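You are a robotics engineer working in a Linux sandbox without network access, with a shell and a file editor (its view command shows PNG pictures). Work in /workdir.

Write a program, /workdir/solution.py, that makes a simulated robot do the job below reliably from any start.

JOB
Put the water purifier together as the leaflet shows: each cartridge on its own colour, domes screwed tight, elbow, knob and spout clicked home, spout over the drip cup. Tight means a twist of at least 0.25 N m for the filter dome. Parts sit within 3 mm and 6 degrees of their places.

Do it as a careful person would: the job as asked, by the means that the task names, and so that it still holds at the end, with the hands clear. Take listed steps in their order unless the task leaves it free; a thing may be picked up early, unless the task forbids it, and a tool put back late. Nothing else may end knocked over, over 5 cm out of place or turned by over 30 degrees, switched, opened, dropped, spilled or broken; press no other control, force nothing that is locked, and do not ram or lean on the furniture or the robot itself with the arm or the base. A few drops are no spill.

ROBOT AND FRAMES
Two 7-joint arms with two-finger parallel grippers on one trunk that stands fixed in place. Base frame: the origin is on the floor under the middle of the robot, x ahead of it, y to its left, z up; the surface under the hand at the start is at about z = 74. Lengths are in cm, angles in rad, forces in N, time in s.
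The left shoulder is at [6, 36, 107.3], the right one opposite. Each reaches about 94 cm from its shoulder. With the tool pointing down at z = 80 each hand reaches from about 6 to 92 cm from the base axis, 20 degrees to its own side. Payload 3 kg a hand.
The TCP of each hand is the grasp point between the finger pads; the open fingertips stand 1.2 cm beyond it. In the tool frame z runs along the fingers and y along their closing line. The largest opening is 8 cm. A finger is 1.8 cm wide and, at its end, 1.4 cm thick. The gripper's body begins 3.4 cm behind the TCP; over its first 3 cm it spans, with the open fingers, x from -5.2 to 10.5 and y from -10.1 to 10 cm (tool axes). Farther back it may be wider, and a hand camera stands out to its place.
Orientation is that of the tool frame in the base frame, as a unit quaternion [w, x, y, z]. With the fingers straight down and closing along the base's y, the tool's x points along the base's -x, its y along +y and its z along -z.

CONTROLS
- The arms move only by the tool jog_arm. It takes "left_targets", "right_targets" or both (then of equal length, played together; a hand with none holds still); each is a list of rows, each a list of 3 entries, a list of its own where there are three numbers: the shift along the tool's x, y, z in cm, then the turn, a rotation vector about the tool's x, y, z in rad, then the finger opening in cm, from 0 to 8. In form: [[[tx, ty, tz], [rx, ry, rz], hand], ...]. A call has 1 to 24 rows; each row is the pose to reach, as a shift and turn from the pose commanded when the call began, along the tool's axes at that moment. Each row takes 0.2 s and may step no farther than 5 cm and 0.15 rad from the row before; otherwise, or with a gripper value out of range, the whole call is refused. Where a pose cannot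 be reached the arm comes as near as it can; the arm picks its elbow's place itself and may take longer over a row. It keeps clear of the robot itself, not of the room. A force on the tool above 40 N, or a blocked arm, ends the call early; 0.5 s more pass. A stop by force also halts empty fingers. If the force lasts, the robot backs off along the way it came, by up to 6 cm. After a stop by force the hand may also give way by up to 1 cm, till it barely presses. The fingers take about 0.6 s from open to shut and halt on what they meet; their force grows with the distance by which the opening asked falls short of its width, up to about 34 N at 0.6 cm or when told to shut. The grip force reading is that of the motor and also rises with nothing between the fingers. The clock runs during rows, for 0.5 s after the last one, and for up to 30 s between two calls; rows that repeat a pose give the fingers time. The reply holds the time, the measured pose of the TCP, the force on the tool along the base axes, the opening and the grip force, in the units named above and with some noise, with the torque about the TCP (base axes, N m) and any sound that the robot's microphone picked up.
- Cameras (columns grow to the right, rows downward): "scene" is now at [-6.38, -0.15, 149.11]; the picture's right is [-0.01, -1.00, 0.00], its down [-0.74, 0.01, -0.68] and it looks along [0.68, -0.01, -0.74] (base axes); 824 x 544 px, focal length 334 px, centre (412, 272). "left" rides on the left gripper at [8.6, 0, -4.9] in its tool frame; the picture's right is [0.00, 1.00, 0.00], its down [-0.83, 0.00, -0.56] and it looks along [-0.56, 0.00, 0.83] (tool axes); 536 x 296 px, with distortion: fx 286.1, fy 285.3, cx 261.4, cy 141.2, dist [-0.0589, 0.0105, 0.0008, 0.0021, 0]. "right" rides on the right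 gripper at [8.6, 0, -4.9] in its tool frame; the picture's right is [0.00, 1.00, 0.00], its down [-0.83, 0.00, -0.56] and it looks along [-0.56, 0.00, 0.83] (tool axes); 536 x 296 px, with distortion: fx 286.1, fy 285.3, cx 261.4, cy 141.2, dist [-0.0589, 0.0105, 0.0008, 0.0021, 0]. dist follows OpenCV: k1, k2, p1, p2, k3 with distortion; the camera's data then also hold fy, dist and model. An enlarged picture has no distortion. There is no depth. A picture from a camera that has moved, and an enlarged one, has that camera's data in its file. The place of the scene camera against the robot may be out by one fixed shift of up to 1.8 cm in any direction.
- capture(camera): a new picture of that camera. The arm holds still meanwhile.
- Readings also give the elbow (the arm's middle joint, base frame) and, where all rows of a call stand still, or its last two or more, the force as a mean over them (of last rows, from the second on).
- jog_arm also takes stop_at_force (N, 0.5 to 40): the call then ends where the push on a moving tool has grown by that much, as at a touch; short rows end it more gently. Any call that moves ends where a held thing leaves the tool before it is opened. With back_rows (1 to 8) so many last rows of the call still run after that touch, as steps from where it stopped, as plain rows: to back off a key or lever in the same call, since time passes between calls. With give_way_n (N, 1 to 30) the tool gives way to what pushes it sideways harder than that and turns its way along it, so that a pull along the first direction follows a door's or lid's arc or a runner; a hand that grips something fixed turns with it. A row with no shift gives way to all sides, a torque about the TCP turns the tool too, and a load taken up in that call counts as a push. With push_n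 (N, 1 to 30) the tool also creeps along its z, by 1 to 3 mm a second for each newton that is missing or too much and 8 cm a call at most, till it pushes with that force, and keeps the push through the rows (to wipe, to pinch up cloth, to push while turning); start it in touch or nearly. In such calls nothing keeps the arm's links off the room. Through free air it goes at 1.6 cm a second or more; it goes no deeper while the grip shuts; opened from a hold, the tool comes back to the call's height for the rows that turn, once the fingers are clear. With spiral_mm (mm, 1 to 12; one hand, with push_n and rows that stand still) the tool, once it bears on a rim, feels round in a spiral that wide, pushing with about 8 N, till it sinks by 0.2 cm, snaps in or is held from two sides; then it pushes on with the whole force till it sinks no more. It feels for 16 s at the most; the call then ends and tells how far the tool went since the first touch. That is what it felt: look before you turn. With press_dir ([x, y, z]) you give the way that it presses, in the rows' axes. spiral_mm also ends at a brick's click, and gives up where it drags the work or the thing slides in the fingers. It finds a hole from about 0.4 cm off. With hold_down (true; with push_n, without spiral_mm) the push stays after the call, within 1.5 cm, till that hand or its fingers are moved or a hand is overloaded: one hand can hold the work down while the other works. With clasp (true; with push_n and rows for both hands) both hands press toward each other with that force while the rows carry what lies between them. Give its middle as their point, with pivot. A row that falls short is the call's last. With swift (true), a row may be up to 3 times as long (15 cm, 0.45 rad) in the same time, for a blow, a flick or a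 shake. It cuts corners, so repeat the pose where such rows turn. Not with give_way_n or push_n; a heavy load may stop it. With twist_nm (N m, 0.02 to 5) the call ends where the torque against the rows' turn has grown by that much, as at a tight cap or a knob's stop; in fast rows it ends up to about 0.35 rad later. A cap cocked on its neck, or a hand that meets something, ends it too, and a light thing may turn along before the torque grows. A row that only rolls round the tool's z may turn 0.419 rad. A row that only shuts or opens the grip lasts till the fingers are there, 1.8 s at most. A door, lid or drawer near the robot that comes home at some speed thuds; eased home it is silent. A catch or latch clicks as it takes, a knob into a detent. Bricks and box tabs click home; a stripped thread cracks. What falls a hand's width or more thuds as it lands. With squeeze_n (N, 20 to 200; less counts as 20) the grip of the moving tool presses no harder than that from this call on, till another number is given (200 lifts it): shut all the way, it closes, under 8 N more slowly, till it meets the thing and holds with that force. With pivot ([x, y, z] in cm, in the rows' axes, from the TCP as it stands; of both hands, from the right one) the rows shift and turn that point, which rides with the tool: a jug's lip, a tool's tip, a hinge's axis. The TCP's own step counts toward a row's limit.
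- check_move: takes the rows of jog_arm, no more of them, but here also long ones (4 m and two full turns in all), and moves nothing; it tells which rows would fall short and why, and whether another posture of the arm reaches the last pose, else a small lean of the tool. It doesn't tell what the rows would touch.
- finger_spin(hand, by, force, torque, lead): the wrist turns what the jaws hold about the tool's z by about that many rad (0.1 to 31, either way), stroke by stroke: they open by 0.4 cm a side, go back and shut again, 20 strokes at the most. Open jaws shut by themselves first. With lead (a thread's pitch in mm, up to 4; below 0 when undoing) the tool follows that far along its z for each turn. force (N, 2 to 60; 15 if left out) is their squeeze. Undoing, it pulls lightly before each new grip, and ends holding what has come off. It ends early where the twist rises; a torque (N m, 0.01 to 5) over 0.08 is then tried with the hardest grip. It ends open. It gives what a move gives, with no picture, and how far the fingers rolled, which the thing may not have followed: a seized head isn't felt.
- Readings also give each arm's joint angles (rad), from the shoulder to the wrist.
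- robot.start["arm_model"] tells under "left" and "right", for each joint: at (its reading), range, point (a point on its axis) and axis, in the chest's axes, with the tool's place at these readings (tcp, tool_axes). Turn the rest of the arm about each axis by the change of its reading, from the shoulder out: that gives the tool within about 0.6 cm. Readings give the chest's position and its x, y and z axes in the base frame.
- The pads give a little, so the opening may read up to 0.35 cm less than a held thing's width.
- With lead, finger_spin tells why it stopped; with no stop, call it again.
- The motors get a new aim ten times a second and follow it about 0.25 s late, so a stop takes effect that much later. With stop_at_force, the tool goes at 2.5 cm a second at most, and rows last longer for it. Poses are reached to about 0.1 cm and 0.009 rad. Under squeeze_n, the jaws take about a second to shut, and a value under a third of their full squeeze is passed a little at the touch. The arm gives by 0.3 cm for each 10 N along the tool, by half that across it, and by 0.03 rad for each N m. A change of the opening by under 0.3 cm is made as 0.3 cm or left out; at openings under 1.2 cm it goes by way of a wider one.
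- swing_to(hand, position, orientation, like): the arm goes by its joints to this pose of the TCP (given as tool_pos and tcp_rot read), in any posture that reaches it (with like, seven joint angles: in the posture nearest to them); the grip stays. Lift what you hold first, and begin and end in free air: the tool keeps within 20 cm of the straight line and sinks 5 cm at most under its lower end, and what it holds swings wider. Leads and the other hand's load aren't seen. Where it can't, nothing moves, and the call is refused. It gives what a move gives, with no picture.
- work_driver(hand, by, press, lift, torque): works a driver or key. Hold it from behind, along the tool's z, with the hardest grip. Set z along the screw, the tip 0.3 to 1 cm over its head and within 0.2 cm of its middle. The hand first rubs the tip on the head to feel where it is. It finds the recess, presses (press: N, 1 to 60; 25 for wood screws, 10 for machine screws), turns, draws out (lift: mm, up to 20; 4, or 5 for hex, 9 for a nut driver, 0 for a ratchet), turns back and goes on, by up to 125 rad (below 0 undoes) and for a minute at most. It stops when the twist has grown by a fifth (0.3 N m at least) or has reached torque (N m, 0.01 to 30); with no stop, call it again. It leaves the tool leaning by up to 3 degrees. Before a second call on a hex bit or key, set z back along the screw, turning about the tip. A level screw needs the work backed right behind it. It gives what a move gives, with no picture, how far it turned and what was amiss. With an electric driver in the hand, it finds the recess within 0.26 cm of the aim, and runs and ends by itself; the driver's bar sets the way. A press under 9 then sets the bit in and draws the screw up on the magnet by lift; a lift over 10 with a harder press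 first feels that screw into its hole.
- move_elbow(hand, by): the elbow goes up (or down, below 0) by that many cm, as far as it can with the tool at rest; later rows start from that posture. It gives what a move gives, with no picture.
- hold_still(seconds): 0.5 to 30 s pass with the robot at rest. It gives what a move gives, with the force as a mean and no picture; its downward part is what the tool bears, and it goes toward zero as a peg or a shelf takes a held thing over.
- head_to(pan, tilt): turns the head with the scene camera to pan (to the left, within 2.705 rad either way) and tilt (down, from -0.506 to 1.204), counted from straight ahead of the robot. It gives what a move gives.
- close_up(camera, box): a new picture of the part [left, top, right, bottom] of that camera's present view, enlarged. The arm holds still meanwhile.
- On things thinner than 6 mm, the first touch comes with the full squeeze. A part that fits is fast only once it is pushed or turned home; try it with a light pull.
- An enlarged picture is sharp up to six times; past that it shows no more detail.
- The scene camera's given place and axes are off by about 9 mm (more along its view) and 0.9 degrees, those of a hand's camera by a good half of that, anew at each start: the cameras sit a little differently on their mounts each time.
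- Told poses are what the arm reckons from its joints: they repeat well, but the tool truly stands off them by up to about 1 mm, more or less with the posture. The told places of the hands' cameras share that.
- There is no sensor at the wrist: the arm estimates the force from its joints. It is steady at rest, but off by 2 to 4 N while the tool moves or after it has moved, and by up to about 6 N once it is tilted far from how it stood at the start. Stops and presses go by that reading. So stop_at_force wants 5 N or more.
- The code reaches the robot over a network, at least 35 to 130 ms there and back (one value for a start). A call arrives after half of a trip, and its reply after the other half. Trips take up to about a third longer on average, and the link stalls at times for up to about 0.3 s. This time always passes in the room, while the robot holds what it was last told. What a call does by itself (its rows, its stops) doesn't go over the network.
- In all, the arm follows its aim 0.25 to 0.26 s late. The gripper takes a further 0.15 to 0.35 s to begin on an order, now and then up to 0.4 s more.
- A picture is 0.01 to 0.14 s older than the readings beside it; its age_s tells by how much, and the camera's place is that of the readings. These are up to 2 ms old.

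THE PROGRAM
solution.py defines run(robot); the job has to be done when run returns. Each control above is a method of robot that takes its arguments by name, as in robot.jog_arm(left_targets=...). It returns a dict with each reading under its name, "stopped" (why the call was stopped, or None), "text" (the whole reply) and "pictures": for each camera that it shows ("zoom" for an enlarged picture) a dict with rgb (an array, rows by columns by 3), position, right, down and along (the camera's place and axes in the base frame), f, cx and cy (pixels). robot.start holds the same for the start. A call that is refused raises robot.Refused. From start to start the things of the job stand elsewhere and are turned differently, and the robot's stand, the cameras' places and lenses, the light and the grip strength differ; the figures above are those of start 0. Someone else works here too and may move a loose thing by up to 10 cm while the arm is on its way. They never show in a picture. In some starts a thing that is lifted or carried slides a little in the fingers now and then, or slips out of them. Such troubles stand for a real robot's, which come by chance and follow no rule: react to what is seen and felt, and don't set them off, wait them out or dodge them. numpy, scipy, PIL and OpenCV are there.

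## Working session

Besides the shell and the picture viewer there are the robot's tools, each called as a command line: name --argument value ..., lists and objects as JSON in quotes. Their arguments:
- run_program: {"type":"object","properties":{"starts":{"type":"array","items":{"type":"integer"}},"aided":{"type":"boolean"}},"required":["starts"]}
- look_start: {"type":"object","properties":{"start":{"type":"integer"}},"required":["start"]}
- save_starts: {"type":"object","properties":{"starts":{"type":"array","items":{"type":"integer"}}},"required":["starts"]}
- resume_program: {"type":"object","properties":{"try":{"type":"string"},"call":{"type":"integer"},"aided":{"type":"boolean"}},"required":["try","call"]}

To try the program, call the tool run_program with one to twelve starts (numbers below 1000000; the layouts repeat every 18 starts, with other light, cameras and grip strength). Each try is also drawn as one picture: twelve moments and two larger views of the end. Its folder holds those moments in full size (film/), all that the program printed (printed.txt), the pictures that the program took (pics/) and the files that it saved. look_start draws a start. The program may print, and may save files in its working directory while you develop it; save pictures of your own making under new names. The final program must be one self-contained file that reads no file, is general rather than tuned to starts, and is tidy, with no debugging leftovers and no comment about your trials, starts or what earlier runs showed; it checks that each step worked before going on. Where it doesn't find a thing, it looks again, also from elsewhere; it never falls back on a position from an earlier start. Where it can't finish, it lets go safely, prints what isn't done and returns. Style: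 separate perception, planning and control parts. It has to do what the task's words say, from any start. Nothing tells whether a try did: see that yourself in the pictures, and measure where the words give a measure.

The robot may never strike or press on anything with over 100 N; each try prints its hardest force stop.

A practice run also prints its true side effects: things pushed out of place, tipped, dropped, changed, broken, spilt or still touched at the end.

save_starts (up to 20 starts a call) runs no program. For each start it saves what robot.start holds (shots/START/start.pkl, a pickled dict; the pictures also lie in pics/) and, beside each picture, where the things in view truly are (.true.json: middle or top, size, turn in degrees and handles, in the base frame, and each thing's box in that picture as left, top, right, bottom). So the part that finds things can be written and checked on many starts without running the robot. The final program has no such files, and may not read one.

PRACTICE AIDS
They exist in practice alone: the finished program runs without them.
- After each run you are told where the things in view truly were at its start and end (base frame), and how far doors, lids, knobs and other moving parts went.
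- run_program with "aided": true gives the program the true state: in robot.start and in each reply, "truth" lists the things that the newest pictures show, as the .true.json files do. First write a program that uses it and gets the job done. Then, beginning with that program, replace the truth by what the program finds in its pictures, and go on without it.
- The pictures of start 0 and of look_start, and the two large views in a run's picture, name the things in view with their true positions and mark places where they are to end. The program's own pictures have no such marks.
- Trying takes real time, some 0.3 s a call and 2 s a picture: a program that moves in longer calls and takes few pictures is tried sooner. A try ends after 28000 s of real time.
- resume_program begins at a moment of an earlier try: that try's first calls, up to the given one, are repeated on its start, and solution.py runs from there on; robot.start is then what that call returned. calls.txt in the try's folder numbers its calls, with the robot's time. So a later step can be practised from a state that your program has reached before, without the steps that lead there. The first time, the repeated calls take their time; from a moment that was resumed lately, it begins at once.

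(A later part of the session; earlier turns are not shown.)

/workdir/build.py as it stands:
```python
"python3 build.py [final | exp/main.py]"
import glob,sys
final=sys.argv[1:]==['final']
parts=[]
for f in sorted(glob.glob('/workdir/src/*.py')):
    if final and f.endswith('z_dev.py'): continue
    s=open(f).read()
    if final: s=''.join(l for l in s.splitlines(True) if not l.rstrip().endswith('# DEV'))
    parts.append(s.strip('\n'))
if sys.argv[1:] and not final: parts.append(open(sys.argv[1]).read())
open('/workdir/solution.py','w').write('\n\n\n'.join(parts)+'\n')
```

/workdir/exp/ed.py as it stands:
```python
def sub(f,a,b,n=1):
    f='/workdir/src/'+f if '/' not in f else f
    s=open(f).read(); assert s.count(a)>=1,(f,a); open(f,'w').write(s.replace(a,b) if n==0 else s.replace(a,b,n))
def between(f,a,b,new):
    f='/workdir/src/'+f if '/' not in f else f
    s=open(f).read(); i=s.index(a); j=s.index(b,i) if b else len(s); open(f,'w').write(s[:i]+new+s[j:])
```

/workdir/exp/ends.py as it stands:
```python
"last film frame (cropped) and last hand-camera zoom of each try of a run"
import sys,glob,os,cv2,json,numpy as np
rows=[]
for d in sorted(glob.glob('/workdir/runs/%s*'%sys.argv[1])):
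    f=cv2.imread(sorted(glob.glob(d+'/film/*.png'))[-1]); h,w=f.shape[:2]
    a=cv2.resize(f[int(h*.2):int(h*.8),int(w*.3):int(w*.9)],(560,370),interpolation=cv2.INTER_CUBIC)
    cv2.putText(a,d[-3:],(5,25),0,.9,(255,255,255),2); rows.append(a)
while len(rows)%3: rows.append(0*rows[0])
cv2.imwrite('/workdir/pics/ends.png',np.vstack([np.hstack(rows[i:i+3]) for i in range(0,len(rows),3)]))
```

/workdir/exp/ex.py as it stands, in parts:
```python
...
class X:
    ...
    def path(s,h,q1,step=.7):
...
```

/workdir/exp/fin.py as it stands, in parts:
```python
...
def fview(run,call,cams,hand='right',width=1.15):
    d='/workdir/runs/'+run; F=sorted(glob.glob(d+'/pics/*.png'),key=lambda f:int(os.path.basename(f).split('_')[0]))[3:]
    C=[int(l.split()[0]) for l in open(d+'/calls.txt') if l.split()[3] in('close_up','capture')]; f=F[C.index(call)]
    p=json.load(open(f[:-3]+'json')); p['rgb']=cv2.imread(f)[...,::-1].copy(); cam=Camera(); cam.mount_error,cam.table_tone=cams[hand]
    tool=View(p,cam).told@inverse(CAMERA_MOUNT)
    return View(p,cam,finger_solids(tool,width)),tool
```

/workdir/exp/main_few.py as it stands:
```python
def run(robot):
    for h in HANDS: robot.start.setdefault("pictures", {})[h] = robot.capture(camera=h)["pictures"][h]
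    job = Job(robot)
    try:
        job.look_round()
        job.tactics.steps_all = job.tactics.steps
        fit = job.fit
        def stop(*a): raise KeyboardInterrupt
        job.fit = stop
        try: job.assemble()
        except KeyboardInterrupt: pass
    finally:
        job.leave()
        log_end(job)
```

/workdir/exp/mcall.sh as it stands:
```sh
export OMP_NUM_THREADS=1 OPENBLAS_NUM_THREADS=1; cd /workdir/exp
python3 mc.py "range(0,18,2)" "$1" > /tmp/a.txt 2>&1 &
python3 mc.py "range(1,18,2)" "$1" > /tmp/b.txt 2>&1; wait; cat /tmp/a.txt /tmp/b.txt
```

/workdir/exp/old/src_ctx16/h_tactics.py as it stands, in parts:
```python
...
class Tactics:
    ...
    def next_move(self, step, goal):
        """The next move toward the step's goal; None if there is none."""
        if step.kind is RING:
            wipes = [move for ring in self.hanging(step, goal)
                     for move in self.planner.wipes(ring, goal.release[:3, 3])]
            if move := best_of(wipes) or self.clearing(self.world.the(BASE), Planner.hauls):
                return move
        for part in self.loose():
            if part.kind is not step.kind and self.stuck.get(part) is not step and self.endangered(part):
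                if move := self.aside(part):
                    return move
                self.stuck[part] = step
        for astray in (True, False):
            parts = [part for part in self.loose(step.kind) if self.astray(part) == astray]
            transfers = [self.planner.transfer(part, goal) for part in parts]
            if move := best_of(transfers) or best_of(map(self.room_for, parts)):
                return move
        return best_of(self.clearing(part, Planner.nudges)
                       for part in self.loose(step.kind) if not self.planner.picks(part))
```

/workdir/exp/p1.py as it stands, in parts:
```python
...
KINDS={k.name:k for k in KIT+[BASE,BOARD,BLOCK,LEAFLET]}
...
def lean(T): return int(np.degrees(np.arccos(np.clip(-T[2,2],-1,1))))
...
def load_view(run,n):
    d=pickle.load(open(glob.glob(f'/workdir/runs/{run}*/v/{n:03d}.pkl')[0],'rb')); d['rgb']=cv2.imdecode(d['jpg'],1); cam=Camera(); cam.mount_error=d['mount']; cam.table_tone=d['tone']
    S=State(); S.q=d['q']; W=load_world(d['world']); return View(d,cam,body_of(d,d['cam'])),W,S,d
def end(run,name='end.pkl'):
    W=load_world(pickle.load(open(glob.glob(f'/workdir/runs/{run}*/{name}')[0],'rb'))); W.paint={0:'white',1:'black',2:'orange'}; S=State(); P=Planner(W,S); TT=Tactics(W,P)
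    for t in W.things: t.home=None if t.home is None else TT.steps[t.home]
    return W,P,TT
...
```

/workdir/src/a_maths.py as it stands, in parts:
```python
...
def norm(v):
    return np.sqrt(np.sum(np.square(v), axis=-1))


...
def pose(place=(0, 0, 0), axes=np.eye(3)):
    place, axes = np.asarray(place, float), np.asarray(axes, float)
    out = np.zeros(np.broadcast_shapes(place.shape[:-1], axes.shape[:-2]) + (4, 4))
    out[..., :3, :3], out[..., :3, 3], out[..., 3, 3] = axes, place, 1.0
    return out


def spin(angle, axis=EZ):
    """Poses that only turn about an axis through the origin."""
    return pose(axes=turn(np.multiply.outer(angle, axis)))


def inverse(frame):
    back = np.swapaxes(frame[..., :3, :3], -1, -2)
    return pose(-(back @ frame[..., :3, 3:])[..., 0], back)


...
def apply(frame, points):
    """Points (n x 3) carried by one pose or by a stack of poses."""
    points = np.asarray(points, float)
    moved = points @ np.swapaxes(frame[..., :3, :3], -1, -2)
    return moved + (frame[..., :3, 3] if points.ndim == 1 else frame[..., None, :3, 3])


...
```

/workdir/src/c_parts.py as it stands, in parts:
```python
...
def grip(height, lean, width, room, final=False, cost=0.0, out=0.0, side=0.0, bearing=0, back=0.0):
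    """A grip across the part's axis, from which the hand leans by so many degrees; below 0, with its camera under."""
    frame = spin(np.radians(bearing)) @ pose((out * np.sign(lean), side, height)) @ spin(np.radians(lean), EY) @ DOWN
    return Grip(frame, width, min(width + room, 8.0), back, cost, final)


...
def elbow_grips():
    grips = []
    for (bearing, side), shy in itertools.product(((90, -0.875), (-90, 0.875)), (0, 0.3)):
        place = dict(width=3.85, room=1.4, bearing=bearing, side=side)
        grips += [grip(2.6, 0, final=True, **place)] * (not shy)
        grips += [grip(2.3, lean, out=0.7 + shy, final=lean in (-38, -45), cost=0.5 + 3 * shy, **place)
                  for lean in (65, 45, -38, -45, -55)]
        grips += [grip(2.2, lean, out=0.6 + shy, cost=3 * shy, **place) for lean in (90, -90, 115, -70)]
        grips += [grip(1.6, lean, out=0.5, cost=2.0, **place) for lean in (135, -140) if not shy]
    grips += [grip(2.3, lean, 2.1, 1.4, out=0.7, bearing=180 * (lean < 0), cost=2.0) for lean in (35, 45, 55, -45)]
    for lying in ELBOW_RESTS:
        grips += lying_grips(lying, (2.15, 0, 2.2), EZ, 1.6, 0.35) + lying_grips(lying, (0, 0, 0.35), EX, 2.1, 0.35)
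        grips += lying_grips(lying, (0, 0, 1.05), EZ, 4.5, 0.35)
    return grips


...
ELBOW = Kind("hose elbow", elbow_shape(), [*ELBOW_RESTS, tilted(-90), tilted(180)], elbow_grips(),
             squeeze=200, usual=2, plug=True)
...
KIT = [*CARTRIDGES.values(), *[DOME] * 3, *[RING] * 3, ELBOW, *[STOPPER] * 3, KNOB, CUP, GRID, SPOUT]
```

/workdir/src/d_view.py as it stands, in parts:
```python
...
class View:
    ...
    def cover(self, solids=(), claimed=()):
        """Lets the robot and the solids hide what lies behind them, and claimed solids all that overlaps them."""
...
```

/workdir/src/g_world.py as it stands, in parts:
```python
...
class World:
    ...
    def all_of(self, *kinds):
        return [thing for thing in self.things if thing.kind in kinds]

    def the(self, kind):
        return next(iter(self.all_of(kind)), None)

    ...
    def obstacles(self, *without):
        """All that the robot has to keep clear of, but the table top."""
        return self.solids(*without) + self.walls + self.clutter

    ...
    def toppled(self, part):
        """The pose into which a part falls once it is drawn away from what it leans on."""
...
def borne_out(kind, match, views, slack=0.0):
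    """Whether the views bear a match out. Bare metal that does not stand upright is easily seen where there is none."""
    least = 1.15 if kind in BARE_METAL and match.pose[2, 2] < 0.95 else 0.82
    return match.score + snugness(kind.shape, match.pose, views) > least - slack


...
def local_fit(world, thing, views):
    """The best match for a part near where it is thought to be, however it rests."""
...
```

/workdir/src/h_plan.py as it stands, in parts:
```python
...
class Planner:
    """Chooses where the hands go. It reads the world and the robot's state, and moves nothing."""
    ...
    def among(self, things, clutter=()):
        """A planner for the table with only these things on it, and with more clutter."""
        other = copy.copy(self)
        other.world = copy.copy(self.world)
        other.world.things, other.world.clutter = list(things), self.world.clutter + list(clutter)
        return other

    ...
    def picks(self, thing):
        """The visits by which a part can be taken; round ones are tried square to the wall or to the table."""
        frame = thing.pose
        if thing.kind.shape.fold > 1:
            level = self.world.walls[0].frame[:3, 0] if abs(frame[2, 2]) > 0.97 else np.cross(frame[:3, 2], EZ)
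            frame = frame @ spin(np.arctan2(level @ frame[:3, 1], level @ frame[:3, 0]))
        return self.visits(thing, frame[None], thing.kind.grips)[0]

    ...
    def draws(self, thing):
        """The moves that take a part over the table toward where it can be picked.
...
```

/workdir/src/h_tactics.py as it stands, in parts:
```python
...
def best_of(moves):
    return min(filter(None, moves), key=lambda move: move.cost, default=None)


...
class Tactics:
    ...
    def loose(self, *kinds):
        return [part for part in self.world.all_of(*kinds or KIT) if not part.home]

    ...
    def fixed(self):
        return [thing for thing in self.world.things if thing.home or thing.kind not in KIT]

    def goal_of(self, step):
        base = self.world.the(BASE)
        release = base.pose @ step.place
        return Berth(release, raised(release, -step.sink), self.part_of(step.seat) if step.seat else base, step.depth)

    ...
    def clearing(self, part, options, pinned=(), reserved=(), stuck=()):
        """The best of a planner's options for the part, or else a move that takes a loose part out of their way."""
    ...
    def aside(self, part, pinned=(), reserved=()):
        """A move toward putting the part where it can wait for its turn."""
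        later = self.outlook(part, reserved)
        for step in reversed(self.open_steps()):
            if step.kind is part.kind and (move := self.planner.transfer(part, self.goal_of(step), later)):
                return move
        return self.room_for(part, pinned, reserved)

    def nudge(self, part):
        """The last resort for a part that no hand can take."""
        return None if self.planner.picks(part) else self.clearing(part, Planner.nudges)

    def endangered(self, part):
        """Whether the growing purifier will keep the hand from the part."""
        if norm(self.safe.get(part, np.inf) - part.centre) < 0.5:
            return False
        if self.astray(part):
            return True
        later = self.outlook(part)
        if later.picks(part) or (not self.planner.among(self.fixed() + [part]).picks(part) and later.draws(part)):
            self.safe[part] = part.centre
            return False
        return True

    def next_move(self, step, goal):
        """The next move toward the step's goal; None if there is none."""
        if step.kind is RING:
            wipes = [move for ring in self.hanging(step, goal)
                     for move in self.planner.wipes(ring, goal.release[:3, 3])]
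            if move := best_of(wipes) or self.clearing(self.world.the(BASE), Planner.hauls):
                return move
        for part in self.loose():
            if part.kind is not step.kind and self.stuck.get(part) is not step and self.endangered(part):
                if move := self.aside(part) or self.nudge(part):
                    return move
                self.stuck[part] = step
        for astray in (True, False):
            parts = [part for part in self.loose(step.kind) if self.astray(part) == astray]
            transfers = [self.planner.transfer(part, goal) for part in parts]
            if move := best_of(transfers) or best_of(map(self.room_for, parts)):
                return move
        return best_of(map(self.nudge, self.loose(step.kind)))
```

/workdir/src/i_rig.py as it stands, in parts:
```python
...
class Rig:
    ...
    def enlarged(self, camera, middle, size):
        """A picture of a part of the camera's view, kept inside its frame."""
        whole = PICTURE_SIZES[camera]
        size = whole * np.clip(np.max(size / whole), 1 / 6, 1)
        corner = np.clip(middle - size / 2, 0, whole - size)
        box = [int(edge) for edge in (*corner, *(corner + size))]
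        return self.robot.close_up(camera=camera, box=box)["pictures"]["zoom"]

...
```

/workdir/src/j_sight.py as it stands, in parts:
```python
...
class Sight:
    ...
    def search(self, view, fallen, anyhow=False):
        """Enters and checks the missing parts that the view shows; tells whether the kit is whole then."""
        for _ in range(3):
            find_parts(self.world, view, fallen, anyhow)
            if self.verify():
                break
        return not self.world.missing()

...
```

```bash
cd /workdir && ./exp/t <<'EOF'
from ed import *
sub('c_parts.py','''        grips += [grip(1.6, lean, out=0.5, cost=2.0, **place) for lean in (135, -140) if not shy]
    grips += [grip(2.3, lean, 2.1, 1.4, out=0.7, bearing=180 * (lean < 0), cost=2.0) for lean in (35, 45, 55, -45)]
''','''    grips += [grip(2.3, lean, 2.1, 1.4, lean < -35, 3.0, out=0.7, bearing=180) for lean in (-32, -38, -45)]
''')
sub('h_tactics.py','''    def nudge(self, part):
        """The last resort for a part that no hand can take."""
        return None if self.planner.picks(part) else self.clearing(part, Planner.nudges)
''','''    def wedged(self, part):
        """Whether no hand could take the part even if it were the only loose one."""
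        return not self.planner.among(self.fixed() + [part]).picks(part)
''')
sub('h_tactics.py','(not self.planner.among(self.fixed() + [part]).picks(part) and later.draws(part))','(self.wedged(part) and later.draws(part))')
sub('h_tactics.py','self.aside(part) or self.nudge(part):','self.aside(part) or (self.wedged(part) and self.clearing(part, Planner.nudges)):')
sub('h_tactics.py','''        return best_of(map(self.nudge, self.loose(step.kind)))
''','''        return best_of(self.clearing(part, Planner.nudges)
                       for part in self.loose(step.kind) if not self.planner.picks(part))
''')
EOF
./exp/t <<'EOF'
from p1 import *
W,P,TT=end('040_start133','world.pkl'); el=W.the(ELBOW); st=[s for s in TT.steps if s.kind is ELBOW][0]
def play(T,step):
    el.pose=T; TT.safe={}; TT.stuck={}; out=[]
    for k in range(6):
        goal=TT.goal_of(step); m=TT.next_move(step,goal)
        if not m: out.append('NONE'); break
        out.append((m.thing.kind.name[-5:],m.skill,round(float(m.cost)),lean(m.visit.tool),round(float(m.visit.grip.width),1),m.berth.rest[:3,3].round().tolist()))
        if m.berth is goal: break
        m.thing.pose=m.berth.rest if m.skill=='carry' else m.berth.rest@inverse(m.thing.pose)@W.toppled(m.thing)
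    print(out,flush=True)
play(pose((.15,0,.3))@pickle.load(open('el241t.pkl','rb')),TT.steps[0])
W.things=[t for t in W.things if t.kind not in KIT or t is el]
for r in (2,3):
    for h in (0,1.6,3.1,4.7)[:4 if r==2 else 1]: play(pose((45,12,74))@spin(h)@ELBOW.rests[r],st)
EOF
```

```text
[('elbow', 'shove', -1, 30, 0.0, [72.0, -16.0, 75.0]), ('elbow', 'shove', -3, 15, 0.0, [72.0, -12.0, 75.0]), ('elbow', 'shove', -3, 0, 0.0, [72.0, -16.0, 75.0]), ('elbow', 'shove', -3, 15, 0.0, [72.0, -12.0, 75.0]), ('elbow', 'shove', -3, 0, 0.0, [72.0, -16.0, 75.0]), ('elbow', 'shove', -3, 15, 0.0, [72.0, -12.0, 75.0])]
[('elbow', 'carry', 9, 44, 2.1, [53.0, -11.0, 78.0])]
[('elbow', 'carry', 9, 51, 2.1, [53.0, -11.0, 78.0])]
[('elbow', 'carry', 9, 44, 2.1, [53.0, -11.0, 78.0])]
[('elbow', 'carry', 9, 44, 2.1, [53.0, -11.0, 78.0])]
[('elbow', 'shove', -3, 0, 0.0, [42.0, 11.0, 77.0]), ('elbow', 'shove', -3, 0, 0.0, [39.0, 11.0, 77.0]), ('elbow', 'shove', -3, 0, 0.0, [41.0, 14.0, 77.0]), ('elbow', 'shove', -3, 0, 0.0, [40.0, 18.0, 77.0]), ('elbow', 'shove', -3, 0, 0.0, [42.0, 21.0, 77.0]), ('elbow', 'shove', -3, 15, 0.0, [40.0, 18.0, 77.0])]
```

```bash
cd /workdir && python3 build.py exp/main_few.py; (bash exp/mcall.sh "[1]" > /tmp/mc.txt 2>&1 &)
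```

```text
(no output)
```

resume_program --try "055_start241" --call 113 --aided true

```text
start 241: the program ran to its end; ended at 513 s after 189 calls; force stops 0; side effects: none; picture: runs/060_start241/film.png
truly, at the start (base frame, cm): purifier base middle [57.2, -22.7, 77.1], turned -96.0 degrees; sealing ring middle [42.5, -7.5, 75.7], turned -99.0 degrees; sediment cartridge middle [55.6, 1.6, 78.2], turned -40.0 degrees; cartridge stopper middle [46.7, 2.2, 75.3], turned 136.0 degrees; sealing ring middle [41.4, -14.9, 75.7], turned -99.0 degrees; carbon cartridge middle [52.4, 17.0, 78.2], turned 57.0 degrees; cartridge stopper middle [31.3, -43.4, 75.3], turned 35.0 degrees; sealing ring middle [40.2, -22.4, 75.7], turned -99.0 degrees; mineral cartridge middle [58.3, 9.0, 78.2], turned 171.0 degrees; cartridge stopper middle [32.6, -20.1, 75.3], turned 74.0 degrees; drip cup middle [60.2, -58.0, 74.9], turned 26.0 degrees; drip grid middle [33.6, -53.3, 75.1], turned 112.0 degrees; filter dome middle [48.4, -53.4, 76.7], turned 88.0 degrees; filter dome middle [53.7, -46.0, 76.7], turned 84.0 degrees; filter dome middle [77.3, -50.6, 76.7], turned 72.0 degrees; hose elbow middle [71.6, -21.3, 75.0], turned -94.0 degrees
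truly, at the end (base frame, cm): purifier base middle [57.2, -22.7, 77.1], turned -96.0 degrees; sealing ring middle [42.5, -7.5, 75.7], turned -99.0 degrees; sediment cartridge middle [55.6, 1.6, 78.2], turned -40.0 degrees; cartridge stopper middle [46.7, 2.2, 75.3], turned 136.0 degrees; sealing ring middle [41.4, -14.9, 75.7], turned -99.0 degrees; carbon cartridge middle [52.4, 17.0, 78.2], turned 57.0 degrees; cartridge stopper middle [31.3, -43.4, 75.3], turned 35.0 degrees; sealing ring middle [40.2, -22.4, 75.7], turned -99.0 degrees; mineral cartridge middle [58.3, 9.0, 78.2], turned 171.0 degrees; cartridge stopper middle [32.6, -20.1, 75.3], turned 74.0 degrees; drip cup middle [60.2, -58.0, 74.9], turned 26.0 degrees; drip grid middle [33.6, -53.3, 75.1], turned 112.0 degrees; filter dome middle [48.4, -53.4, 76.7], turned 88.0 degrees; filter dome middle [53.7, -46.0, 76.7], turned 84.0 degrees; filter dome middle [77.3, -50.6, 76.7], turned 72.0 degrees; hose elbow middle [73.8, 16.8, 75.0], turned 135.0 degrees
Not fitted: sealing ring, sealing ring, sealing ring, white cartridge, black cartridge, orange cartridge, stopper, stopper, stopper, filter dome, filter dome, filter dome, knob, hose elbow, drip cup, drip grid, spout.
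507 s, cpu 95, 452 MB pics 80
```

```bash
cd /workdir && grep -n -i -E "inspect.*elbow|plan|setback" runs/060_start241/log.txt | cut -c1-200 | tail -32; cat /tmp/a.txt /tmp/b.txt | cut -c1-250
```

```text
154: 347 inspect #61 hose elbow 0.59 sh1.00 sn0.86 e8988978 [68.25, -18.04, 75.94] tilt 90 
157: 370 inspect #63 hose elbow 0.54 sh0.80 sn0.78 e8888879 [68.25, -18.01, 75.99] tilt 90 
158: 376 PLAN sealing ring | hose elbow -1.5 right grip 89 lean 15 shove ([72.1, -15.6, 75.1], None) clock 418.2
171: 420 inspect #68 hose elbow 0.61 sh1.00 sn0.83 e8899879 [72.48, -18.71, 74.97] tilt 91 
172: 427 PLAN sealing ring | hose elbow 19.1 left grip 59 lean 25 carry ([74.0, 18.1, 75.0], None) clock 450.4
199: 497 PLAN sealing ring | sealing ring 2.4 left grip 3 lean 0 carry goal clock 503.1
0 1 20s max4 24m  ring:[ base]HAUL1.0r0 opper:[ dome]r20Tr2
2 1 43s max5 25m knob:DRAG15/1r5
4 1 37s max6 29m  dome:[p cup]r24T~34r30Tr30Tr0
6 1 25s max4 22m 
8 1 33s max6 27m  ring:[opper]l0T[ base]HAUL3.5l0 opper:[ dome]l19Tr0
10 1 49s max9 26m 
12 1 45s max8 25m knob:[p cup]r12Tr26
14 1 59s max7 26m 
16 1 87s max11 28m elbow:(move p cup)DRAG0/3l1Tl25Hl0
1 1 44s max5 28m 
3 1 54s max10 28m  ring:[elbow]l5Tl0 opper:[ dome]r0Tr30Tl30Tl22
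5 1 46s max7 26m 
7 1 40s max7 26m  ring:[elbow]r4Tr0
9 1 74s max17 28m  ring:(move knob)[elbow]r26Tr0 opper:[ dome]r30TSHOVE35/7DRAG0/3r2
11 1 25s max4 24m 
13 1 46s max8 25m 
15 1 60s max11 26m  dome:~34r30Tr30Tr0 elbow:[spout]l34Hl0Tl25Hl0
17 1 42s max6 28m 
```

```bash
cd /workdir; grep -h " inspect #" runs/0{40,41,42,50}_*/log.txt | awk '{for(i=1;i<=NF;i++) if($i ~ /^sh[01]/){s=$(i-1); n=$(i-2)}; c[n]++; if(s<0.5) l[n]++} END{for(k in c) print k,c[k],l[k]}'; ./exp/t <<'EOF'
from p1 import *
import re
n=0
for run in sorted(glob.glob('/workdir/runs/04[012]_*')+glob.glob('/workdir/runs/050_*')):
    run=os.path.basename(run)
    for l in open(f'/workdir/runs/{run}/log.txt'):
        m=re.search(r'inspect #(\d+) (.*) (\d\.\d\d) sh.* \[(.*)\] tilt (\d+)',l)
        if not m or not float(m[3])<0.5: continue
        n+=1
        if n%3: continue
        k=KINDS[m[2]]; c=np.array(eval(m[4]))
        try: v2,W,S,d=load_view(run,int(m[1])); v1=load_view(run,int(m[1])-1)[0]
        except Exception as e: continue
        t=min(W.all_of(k),key=lambda t:norm(t.centre-c)); vv=[v.cover(W.obstacles(t)) for v in (v1,v2)]
        t0=time.time(); f=local_fit(W,t,vv)
        print(run,m[1],k.name,m[3],m[5],'-> %.2f %d d%.2f'%(f.score,180-lean(f.pose),norm(apply(f.pose,k.shape.centre)-c)),borne_out(k,f,vv),'%.0fs'%(time.time()-t0),flush=True)
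EOF
```

```text
grid 59 6
cartridge 93 5
ring 98 1
stopper 93 1
spout 83 
knob 33 2
cup 45 11
elbow 77 3
dome 265 129
040_start109 112 black cartridge 0.40 1 -> 0.39 1 d0.02 True 1s
040_start109 216 filter dome 0.46 90 -> 0.46 91 d0.01 True 1s
040_start109 284 knob 0.43 12 -> 0.45 13 d0.02 True 1s
040_start109 398 drip cup 0.32 2 -> 0.31 2 d0.01 False 1s
040_start109 411 drip cup 0.24 93 -> 0.22 89 d0.47 False 1s
040_start109 424 drip cup 0.19 110 -> 0.17 92 d0.75 False 0s
040_start109 430 drip cup 0.16 114 -> 0.25 96 d2.94 False 1s
040_start113 187 filter dome 0.47 91 -> 0.47 92 d0.01 True 1s
040_start113 260 hose elbow 0.02 88 -> 0.07 46 d1.93 False 2s
040_start114 171 filter dome 0.42 0 -> 0.41 1 d0.01 True 1s
040_start115 172 filter dome 0.44 0 -> 0.45 1 d0.01 True 1s
040_start127 41 drip grid 0.19 27 -> 0.36 127 d2.13 False 1s
040_start127 207 filter dome 0.46 0 -> 0.47 1 d0.01 True 1s
040_start127 269 filter dome 0.40 0 -> 0.41 1 d0.02 True 1s
040_start133 261 filter dome 0.34 0 -> 0.34 1 d0.00 True 1s
041_start109 222 filter dome 0.45 90 -> 0.44 91 d0.01 True 1s
041_start109 303 hose elbow 0.03 66 -> 0.04 139 d2.05 False 2s
041_start134 211 filter dome 0.49 0 -> 0.48 1 d0.00 True 1s
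041_start134 275 filter dome 0.38 0 -> 0.38 1 d0.00 True 1s
041_start136 39 filter dome 0.47 91 -> 0.47 91 d0.01 True 1s
041_start136 202 filter dome 0.47 0 -> 0.47 1 d0.01 True 1s
041_start137 37 filter dome 0.47 0 -> 0.45 1 d0.00 True 1s
041_start137 205 filter dome 0.44 91 -> 0.42 91 d0.01 True 1s
041_start138 205 filter dome 0.47 0 -> 0.46 1 d0.00 True 1s
042_start139 188 filter dome 0.42 0 -> 0.42 1 d0.00 True 1s
042_start139 250 filter dome 0.44 0 -> 0.44 1 d0.00 True 1s
042_start140 213 filter dome 0.19 90 -> 0.19 91 d0.17 False 1s
042_start140 233 filter dome 0.24 91 -> 0.26 88 d0.30 False 1s
042_start140 286 filter dome 0.22 91 -> 0.22 91 d0.01 False 1s
042_start140 322 filter dome 0.20 91 -> 0.20 2 d3.92 False 1s
042_start140 373 filter dome 0.24 90 -> 0.25 91 d0.01 False 1s
042_start141 174 orange cartridge 0.10 8 -> 0.15 93 d2.74 False 1s
042_start142 194 filter dome 0.48 91 -> 0.47 91 d0.00 True 1s
042_start143 39 filter dome 0.45 91 -> 0.44 91 d0.01 True 1s
042_start143 286 filter dome 0.43 91 -> 0.43 91 d0.00 True 1s
042_start144 43 filter dome 0.47 91 -> 0.43 91 d0.02 True 1s
042_start144 206 filter dome 0.35 0 -> 0.34 1 d0.01 True 1s
050_start152 78 filter dome 0.27 89 -> 0.28 90 d0.04 False 1s
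050_start152 237 filter dome 0.48 91 -> 0.49 91 d0.01 True 0s
050_start152 282 filter dome 0.20 83 -> 0.20 83 d0.02 False 1s
050_start152 299 filter dome 0.19 90 -> 0.19 90 d0.09 False 1s
050_start152 330 filter dome 0.22 90 -> 0.22 91 d0.06 False 1s
050_start152 356 filter dome 0.23 89 -> 0.22 90 d0.02 False 1s
050_start152 383 filter dome 0.27 91 -> 0.28 92 d0.01 True 1s
050_start152 406 filter dome 0.24 90 -> 0.22 90 d0.12 False 1s
050_start152 425 filter dome 0.23 90 -> 0.23 91 d0.43 False 1s
050_start158 205 filter dome 0.44 0 -> 0.42 1 d0.02 True 1s
050_start159 236 filter dome 0.10 90 -> 0.10 90 d0.05 False 1s
050_start160 213 filter dome 0.34 0 -> 0.36 1 d0.02 True 1s
050_start161 203 filter dome 0.44 90 -> 0.48 91 d0.05 True 1s
050_start162 37 filter dome 0.42 0 -> 0.41 1 d0.03 True 1s
050_start162 192 filter dome 0.36 0 -> 0.35 1 d0.01 True 1s
```

```bash
cd /workdir && python3 build.py final && python3 exp/unused.py; cp solution.py exp/old/final_e.py; python3 -c "import runpy; runpy.run_path('solution.py'); print('imports')"; grep -c DEV solution.py
```

```text
3199 lines; 0 over 120; 0 over 130
imports
0
```

run_program --starts '[225,226,227,230,242,259]'

```text
start 225: the program ran to its end; ended at 1591 s after 1067 calls; force stops 0; side effects: none; picture: runs/061_start225/film.png
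truly, at the start (base frame, cm): purifier base middle [65.1, -0.9, 77.1], turned -83.0 degrees; sealing ring middle [46.0, 8.6, 75.7], turned -78.0 degrees; sediment cartridge middle [43.0, 28.1, 78.2], turned -109.0 degrees; cartridge stopper middle [80.4, -34.5, 75.2], turned -154.0 degrees; sealing ring middle [47.5, 1.2, 75.7], turned -78.0 degrees; carbon cartridge middle [46.7, 17.7, 78.2], turned 148.0 degrees; cartridge stopper middle [43.2, -13.2, 75.3], turned -49.0 degrees; sealing ring middle [49.1, -6.1, 75.7], turned -78.0 degrees; mineral cartridge middle [56.5, 31.3, 78.2], turned -78.0 degrees; cartridge stopper middle [47.4, -22.3, 75.3], turned 122.0 degrees; drip cup middle [50.0, -39.4, 74.9], turned 89.0 degrees; drip grid middle [57.9, -37.2, 75.1], turned -78.0 degrees; filter dome middle [67.0, -27.4, 76.7], turned 119.0 degrees; filter dome middle [78.6, -25.7, 76.7], turned -171.0 degrees; filter dome middle [91.1, -23.9, 76.7], turned 153.0 degrees; hose elbow middle [81.2, -6.0, 75.0], turned 86.0 degrees
truly, at the end (base frame, cm): purifier base middle [65.1, -0.9, 77.1], turned -83.0 degrees; sealing ring middle [68.4, 9.5, 77.0], turned -89.0 degrees; sediment cartridge middle [68.4, 9.5, 82.8], turned -154.0 degrees; sealing ring middle [69.6, -0.4, 77.0], turned -89.0 degrees; carbon cartridge middle [69.7, -0.4, 82.8], turned 113.0 degrees; sealing ring middle [70.8, -10.3, 77.0], turned -129.0 degrees; mineral cartridge middle [70.8, -10.3, 82.8], turned -85.0 degrees; drip cup middle [60.4, -5.5, 77.7], turned 160.0 degrees; drip grid middle [60.4, -5.6, 79.1], turned 22.0 degrees; filter dome middle [69.7, -0.4, 83.5], turned 59.0 degrees; filter dome middle [68.4, 9.6, 83.5], turned 177.0 degrees; filter dome middle [70.9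, -10.3, 83.5], turned 107.0 degrees; hose elbow middle [58.4, 10.7, 79.3], turned -83.0 degrees; curved spout middle [61.0, -10.0, 83.2], turned -83.0 degrees; tap knob middle [59.4, 2.9, 78.2], turned 107.0 degrees
Setback: the right hand did not get where it should (stopped in row 5 (right hand): the held thing left the tool; the commanded pose is now the measured one).
Setback: the right hand did not get where it should (stopped in row 4 (right hand): the held thing left the tool; the commanded pose is now the measured one).
The purifier is put together.

start 226: the program ran to its end; ended at 1538 s after 1017 calls; force stops 0; side effects: none; picture: runs/061_start226/film.png
truly, at the start (base frame, cm): purifier base middle [59.5, -18.9, 77.1], turned -90.0 degrees; sealing ring middle [37.3, -4.1, 75.7], turned -89.0 degrees; sediment cartridge middle [35.6, 3.5, 78.2], turned -80.0 degrees; cartridge stopper middle [30.4, -23.6, 75.3], turned -119.0 degrees; sealing ring middle [37.4, -11.6, 75.7], turned -89.0 degrees; carbon cartridge middle [45.6, 4.3, 78.2], turned -43.0 degrees; cartridge stopper middle [39.2, -42.7, 75.9], turned 92.0 degrees; sealing ring middle [37.5, -19.1, 75.7], turned -89.0 degrees; mineral cartridge middle [33.7, 14.9, 78.2], turned 78.0 degrees; cartridge stopper middle [28.4, -38.9, 75.3], turned 35.0 degrees; drip cup middle [49.1, -51.9, 74.9], turned 70.0 degrees; drip grid middle [60.3, -40.5, 75.1], turned 135.0 degrees; filter dome middle [49.0, -42.8, 76.7], turned 82.0 degrees; filter dome middle [62.2, -51.6, 76.7], turned -54.0 degrees; filter dome middle [75.7, -43.4, 76.7], turned -21.0 degrees; hose elbow middle [68.2, 14.4, 75.0], turned 69.0 degrees
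truly, at the end (base frame, cm): purifier base middle [59.3, -18.9, 77.1], turned -89.0 degrees; sealing ring middle [63.7, -8.9, 77.0], turned -131.0 degrees; sediment cartridge middle [63.7, -9.0, 82.8], turned -129.0 degrees; sealing ring middle [63.9, -18.9, 77.0], turned -150.0 degrees; carbon cartridge middle [63.9, -19.0, 82.8], turned -99.0 degrees; sealing ring middle [64.0, -28.9, 77.0], turned -150.0 degrees; mineral cartridge middle [63.9, -28.9, 82.8], turned 6.0 degrees; drip cup middle [54.1, -23.0, 77.7], turned 171.0 degrees; drip grid middle [54.1, -23.0, 79.1], turned 91.0 degrees; filter dome middle [63.8, -8.9, 83.5], turned -86.0 degrees; filter dome middle [64.0, -28.9, 83.5], turned -113.0 degrees; filter dome middle [63.9, -18.9, 83.5], turned 34.0 degrees; hose elbow middle [53.9, -6.6, 79.3], turned -89.0 degrees; curved spout middle [54.1, -27.4, 83.2], turned -89.0 degrees; tap knob middle [54.0, -14.5, 78.2], turned -37.0 degrees
Setback: the knob has moved.
The purifier is put together.

start 227: the program ran to its end; ended at 1400 s after 982 calls; force stops 0; side effects: none; picture: runs/061_start227/film.png
truly, at the start (base frame, cm): purifier base middle [72.8, -22.3, 77.1], turned -100.0 degrees; sealing ring middle [57.2, -4.1, 75.7], turned -96.0 degrees; sediment cartridge middle [66.1, 16.2, 78.2], turned 61.0 degrees; cartridge stopper middle [52.7, -40.9, 75.8], turned 17.0 degrees; sealing ring middle [56.4, -11.6, 75.7], turned -96.0 degrees; carbon cartridge middle [72.8, -3.0, 78.2], turned 82.0 degrees; cartridge stopper middle [48.3, -9.6, 75.3], turned 44.0 degrees; sealing ring middle [55.7, -19.1, 75.7], turned -96.0 degrees; mineral cartridge middle [56.0, 4.2, 78.2], turned 1.0 degrees; cartridge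 stopper middle [75.4, -55.0, 75.3], turned 140.0 degrees; drip cup middle [48.4, -51.8, 74.9], turned -156.0 degrees; drip grid middle [68.7, -50.5, 75.1], turned -30.0 degrees; filter dome middle [67.7, -42.0, 80.2], turned -100.0 degrees; filter dome middle [90.6, -52.2, 76.7], turned 8.0 degrees; filter dome middle [79.5, -47.8, 80.2], turned -123.0 degrees; hose elbow middle [75.7, 11.9, 75.0], turned 83.0 degrees
truly, at the end (base frame, cm): purifier base middle [72.8, -22.4, 77.1], turned -100.0 degrees; sealing ring middle [79.1, -13.3, 77.0], turned -134.0 degrees; sediment cartridge middle [79.0, -13.5, 82.8], turned 40.0 degrees; sealing ring middle [75.7, -33.1, 77.0], turned -100.0 degrees; carbon cartridge middle [77.2, -23.3, 82.8], turned 61.0 degrees; cartridge stopper middle [79.0, -13.4, 87.4], turned 156.0 degrees; sealing ring middle [77.3, -23.2, 77.0], turned -105.0 degrees; mineral cartridge middle [75.5, -33.1, 82.8], turned -74.0 degrees; drip cup middle [66.9, -25.6, 77.7], turned -76.0 degrees; drip grid middle [66.9, -25.5, 79.1], turned 22.0 degrees; filter dome middle [79.0, -13.4, 83.5], turned -88.0 degrees; filter dome middle [75.6, -33.1, 83.5], turned 8.0 degrees; filter dome middle [77.3, -23.2, 83.5], turned -114.0 degrees; hose elbow middle [69.8, -9.4, 79.3], turned -100.0 degrees; curved spout middle [66.1, -29.9, 83.2], turned -99.0 degrees; tap knob middle [68.4, -17.1, 78.2], turned -44.0 degrees
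Setback: the right hand did not get where it should (stopped in row 6 (right hand): the held thing left the tool; the commanded pose is now the measured one).
The purifier is put together.

start 230: the program ran to its end; ended at 1760 s after 1131 calls; force stops 0; side effects: none; picture: runs/061_start230/film.png
truly, at the start (base frame, cm): purifier base middle [60.3, -23.7, 77.1], turned -92.0 degrees; sealing ring middle [41.6, -8.2, 75.7], turned -99.0 degrees; sediment cartridge middle [46.9, 4.9, 78.2], turned -107.0 degrees; cartridge stopper middle [44.8, -30.8, 75.2], turned 77.0 degrees; sealing ring middle [40.4, -15.6, 75.7], turned -99.0 degrees; carbon cartridge middle [58.1, -1.2, 78.2], turned -8.0 degrees; cartridge stopper middle [32.6, -16.6, 75.3], turned -4.0 degrees; sealing ring middle [39.2, -23.0, 75.7], turned -99.0 degrees; mineral cartridge middle [49.1, 11.6, 78.2], turned 112.0 degrees; cartridge stopper middle [63.0, -44.4, 75.3], turned -166.0 degrees; drip cup middle [29.1, -54.6, 74.9], turned -14.0 degrees; drip grid middle [36.0, -55.2, 75.1], turned -99.0 degrees; filter dome middle [44.0, -52.7, 76.7], turned -31.0 degrees; filter dome middle [54.7, -55.3, 76.7], turned -161.0 degrees; filter dome middle [71.7, -51.7, 76.7], turned 125.0 degrees; hose elbow middle [56.0, 8.2, 75.0], turned -36.0 degrees
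truly, at the end (base frame, cm): purifier base middle [60.1, -23.6, 77.1], turned -92.0 degrees; sealing ring middle [65.1, -13.9, 77.0], turned -133.0 degrees; sediment cartridge middle [65.0, -13.8, 82.8], turned -107.0 degrees; sealing ring middle [64.7, -23.7, 77.0], turned -161.0 degrees; carbon cartridge middle [64.7, -23.9, 82.8], turned -38.0 degrees; sealing ring middle [64.3, -33.9, 77.0], turned -147.0 degrees; mineral cartridge middle [64.2, -33.8, 82.8], turned 20.0 degrees; drip cup middle [54.7, -27.4, 77.7], turned 146.0 degrees; drip grid middle [54.7, -27.4, 79.1], turned -7.0 degrees; filter dome middle [64.7, -23.8, 83.5], turned -90.0 degrees; filter dome middle [65.1, -13.8, 83.5], turned 126.0 degrees; filter dome middle [64.3, -33.8, 83.5], turned 142.0 degrees; hose elbow middle [55.4, -11.0, 79.3], turned -91.0 degrees; curved spout middle [54.5, -31.9, 83.2], turned -92.0 degrees; tap knob middle [55.1, -18.9, 78.2], turned 160.0 degrees
Setback: the right hand did not get where it should (stopped in row 1 (right hand): the held thing left the tool; the commanded pose is now the measured one).
Setback: the right hand was stopped on its way: stopped in row 21 (right hand): the held thing left the tool; the commanded pose is now the measured one.
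The purifier is put together.

start 242: the program ran to its end; ended at 2059 s after 1285 calls; force stops 1, the hardest at 52 N; side effects: none; picture: runs/061_start242/film.png
truly, at the start (base frame, cm): purifier base middle [73.2, 3.8, 77.1], turned -76.0 degrees; sealing ring middle [51.0, 12.5, 75.7], turned -76.0 degrees; sediment cartridge middle [61.5, 22.4, 78.2], turned 112.0 degrees; cartridge stopper middle [56.3, -9.2, 76.1], turned -76.0 degrees; sealing ring middle [52.8, 5.2, 75.7], turned -76.0 degrees; carbon cartridge middle [53.3, 25.8, 78.2], turned -19.0 degrees; cartridge stopper middle [61.7, -8.0, 75.3], turned -166.0 degrees; sealing ring middle [54.5, -2.1, 75.7], turned -76.0 degrees; mineral cartridge middle [51.8, 36.9, 78.2], turned -67.0 degrees; cartridge stopper middle [72.5, -29.5, 75.3], turned 68.0 degrees; drip cup middle [89.6, -14.9, 74.9], turned 38.0 degrees; drip grid middle [60.7, -33.9, 75.1], turned -59.0 degrees; filter dome middle [68.6, -19.3, 80.2], turned -88.0 degrees; filter dome middle [78.0, -18.2, 80.2], turned -84.0 degrees; filter dome middle [82.3, -29.1, 76.7], turned 144.0 degrees; hose elbow middle [45.1, 19.8, 75.0], turned 86.0 degrees
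truly, at the end (base frame, cm): purifier base middle [70.5, 3.0, 77.1], turned -78.0 degrees; sealing ring middle [77.1, -5.8, 77.0], turned -122.0 degrees; sediment cartridge middle [72.8, 13.7, 82.8], turned 86.0 degrees; sealing ring middle [75.0, 3.9, 77.0], turned -86.0 degrees; carbon cartridge middle [74.9, 4.0, 82.8], turned -61.0 degrees; cartridge stopper middle [74.9, 4.0, 87.4], turned -153.0 degrees; sealing ring middle [72.8, 13.8, 77.0], turned -46.0 degrees; mineral cartridge middle [77.1, -5.7, 82.8], turned 96.0 degrees; drip cup middle [66.2, -2.0, 77.7], turned -73.0 degrees; drip grid middle [66.2, -1.9, 79.1], turned 44.0 degrees; filter dome middle [75.0, 4.0, 83.5], turned 117.0 degrees; filter dome middle [72.9, 13.8, 83.5], turned -18.0 degrees; filter dome middle [77.1, -5.8, 83.5], turned -137.0 degrees; hose elbow middle [62.7, 14.0, 79.3], turned -73.0 degrees; curved spout middle [67.2, -6.3, 83.2], turned -78.0 degrees; tap knob middle [64.5, 6.3, 78.2], turned 131.0 degrees
Setback: the left hand was stopped on its way: stopped in row 16 (left hand): the held thing left the tool; the commanded pose is now the measured one.
Setback: the right hand did not get where it should (stopped in row 5 (right hand): the held thing left the tool; the commanded pose is now the measured one).
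Setback: the filter dome cannot be put there as it is held.
Setback: the hose elbow does not go in.
Setback: the right hand did not get where it should (stopped in row 6 (right hand): the held thing left the tool; the commanded pose is now the measured one).
The purifier is put together.

start 259: the program ran to its end; ended at 1449 s after 1011 calls; force stops 0; side effects: none; picture: runs/061_start259/film.png
truly, at the start (base frame, cm): purifier base middle [57.2, -22.7, 77.1], turned -96.0 degrees; sealing ring middle [42.5, -7.5, 75.7], turned -99.0 degrees; sediment cartridge middle [55.6, 1.6, 78.2], turned -40.0 degrees; cartridge stopper middle [46.7, 2.2, 75.3], turned 136.0 degrees; sealing ring middle [41.4, -14.9, 75.7], turned -99.0 degrees; carbon cartridge middle [52.4, 17.0, 78.2], turned 57.0 degrees; cartridge stopper middle [31.3, -43.4, 75.3], turned 35.0 degrees; sealing ring middle [40.2, -22.4, 75.7], turned -99.0 degrees; mineral cartridge middle [58.3, 9.0, 78.2], turned 171.0 degrees; cartridge stopper middle [32.6, -20.1, 75.3], turned 74.0 degrees; drip cup middle [60.2, -58.0, 74.9], turned 26.0 degrees; drip grid middle [33.6, -53.3, 75.1], turned 112.0 degrees; filter dome middle [48.4, -53.4, 76.7], turned 88.0 degrees; filter dome middle [53.7, -46.0, 76.7], turned 84.0 degrees; filter dome middle [77.3, -50.6, 76.7], turned 72.0 degrees; hose elbow middle [71.6, -21.3, 75.0], turned -94.0 degrees
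truly, at the end (base frame, cm): purifier base middle [57.1, -22.7, 77.1], turned -96.0 degrees; sealing ring middle [62.8, -13.3, 77.0], turned -121.0 degrees; sediment cartridge middle [62.8, -13.3, 82.8], turned -46.0 degrees; cartridge stopper middle [62.8, -13.3, 87.4], turned 133.0 degrees; sealing ring middle [61.7, -23.2, 77.0], turned -165.0 degrees; carbon cartridge middle [61.6, -23.2, 82.8], turned -24.0 degrees; sealing ring middle [60.6, -33.2, 77.0], turned -146.0 degrees; mineral cartridge middle [60.5, -33.1, 82.8], turned 114.0 degrees; drip cup middle [51.4, -26.1, 77.7], turned 116.0 degrees; drip grid middle [51.5, -26.1, 79.1], turned -142.0 degrees; filter dome middle [61.7, -23.2, 83.5], turned -64.0 degrees; filter dome middle [62.8, -13.2, 83.5], turned -105.0 degrees; filter dome middle [60.6, -33.1, 83.5], turned -120.0 degrees; hose elbow middle [53.3, -9.8, 79.3], turned -96.0 degrees; curved spout middle [51.1, -30.5, 83.2], turned -99.0 degrees; tap knob middle [52.5, -17.6, 78.2], turned -179.0 degrees
The purifier is put together.
```

```bash
cd /workdir; python3 exp/ends.py 061; grep capture runs/061_start242/calls.txt | tr '\n' ';'; ls runs/061_start242; cat > exp/cs.py <<'EOF'
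"contact sheet of a final-build run: cs.py run first last out"
import glob,os,sys,cv2,numpy as np
d='/workdir/runs/'+sys.argv[1]; a,b=int(sys.argv[2]),int(sys.argv[3])
F=sorted(glob.glob(d+'/pics/*.png'),key=lambda f:int(os.path.basename(f).split('_')[0]))[3:]
L=[l.split() for l in open(d+'/calls.txt')]
C=[int(l[0]) for l in L if l[3] in('close_up','capture')]
ims=[]
for c,f in zip(C,F):
    if a<=c<=b:
        im=cv2.imread(f)
        if im.shape[1]>600 and L[c-1][3]!='capture': continue
        im=cv2.resize(im,(400,222)); cv2.putText(im,str(c),(5,20),0,.7,(0,0,255),2); ims.append(im)
ims=ims[-24:]
while len(ims)%4: ims.append(ims[0]*0)
cv2.imwrite('/workdir/pics/'+sys.argv[4],np.vstack([np.hstack(ims[i:i+4]) for i in range(0,len(ims),4)]))
EOF
```

```text
1 0.1 s capture;7 10.2 s capture;8 11.1 s capture;15 12.2 s capture;137 223.4 s capture;802 1290.8 s capture;838 1349.1 s capture;1034 1674.6 s capture;1277 2055.1 s capture;calls.txt
film
film.png
pics
printed.txt
solution.py
```

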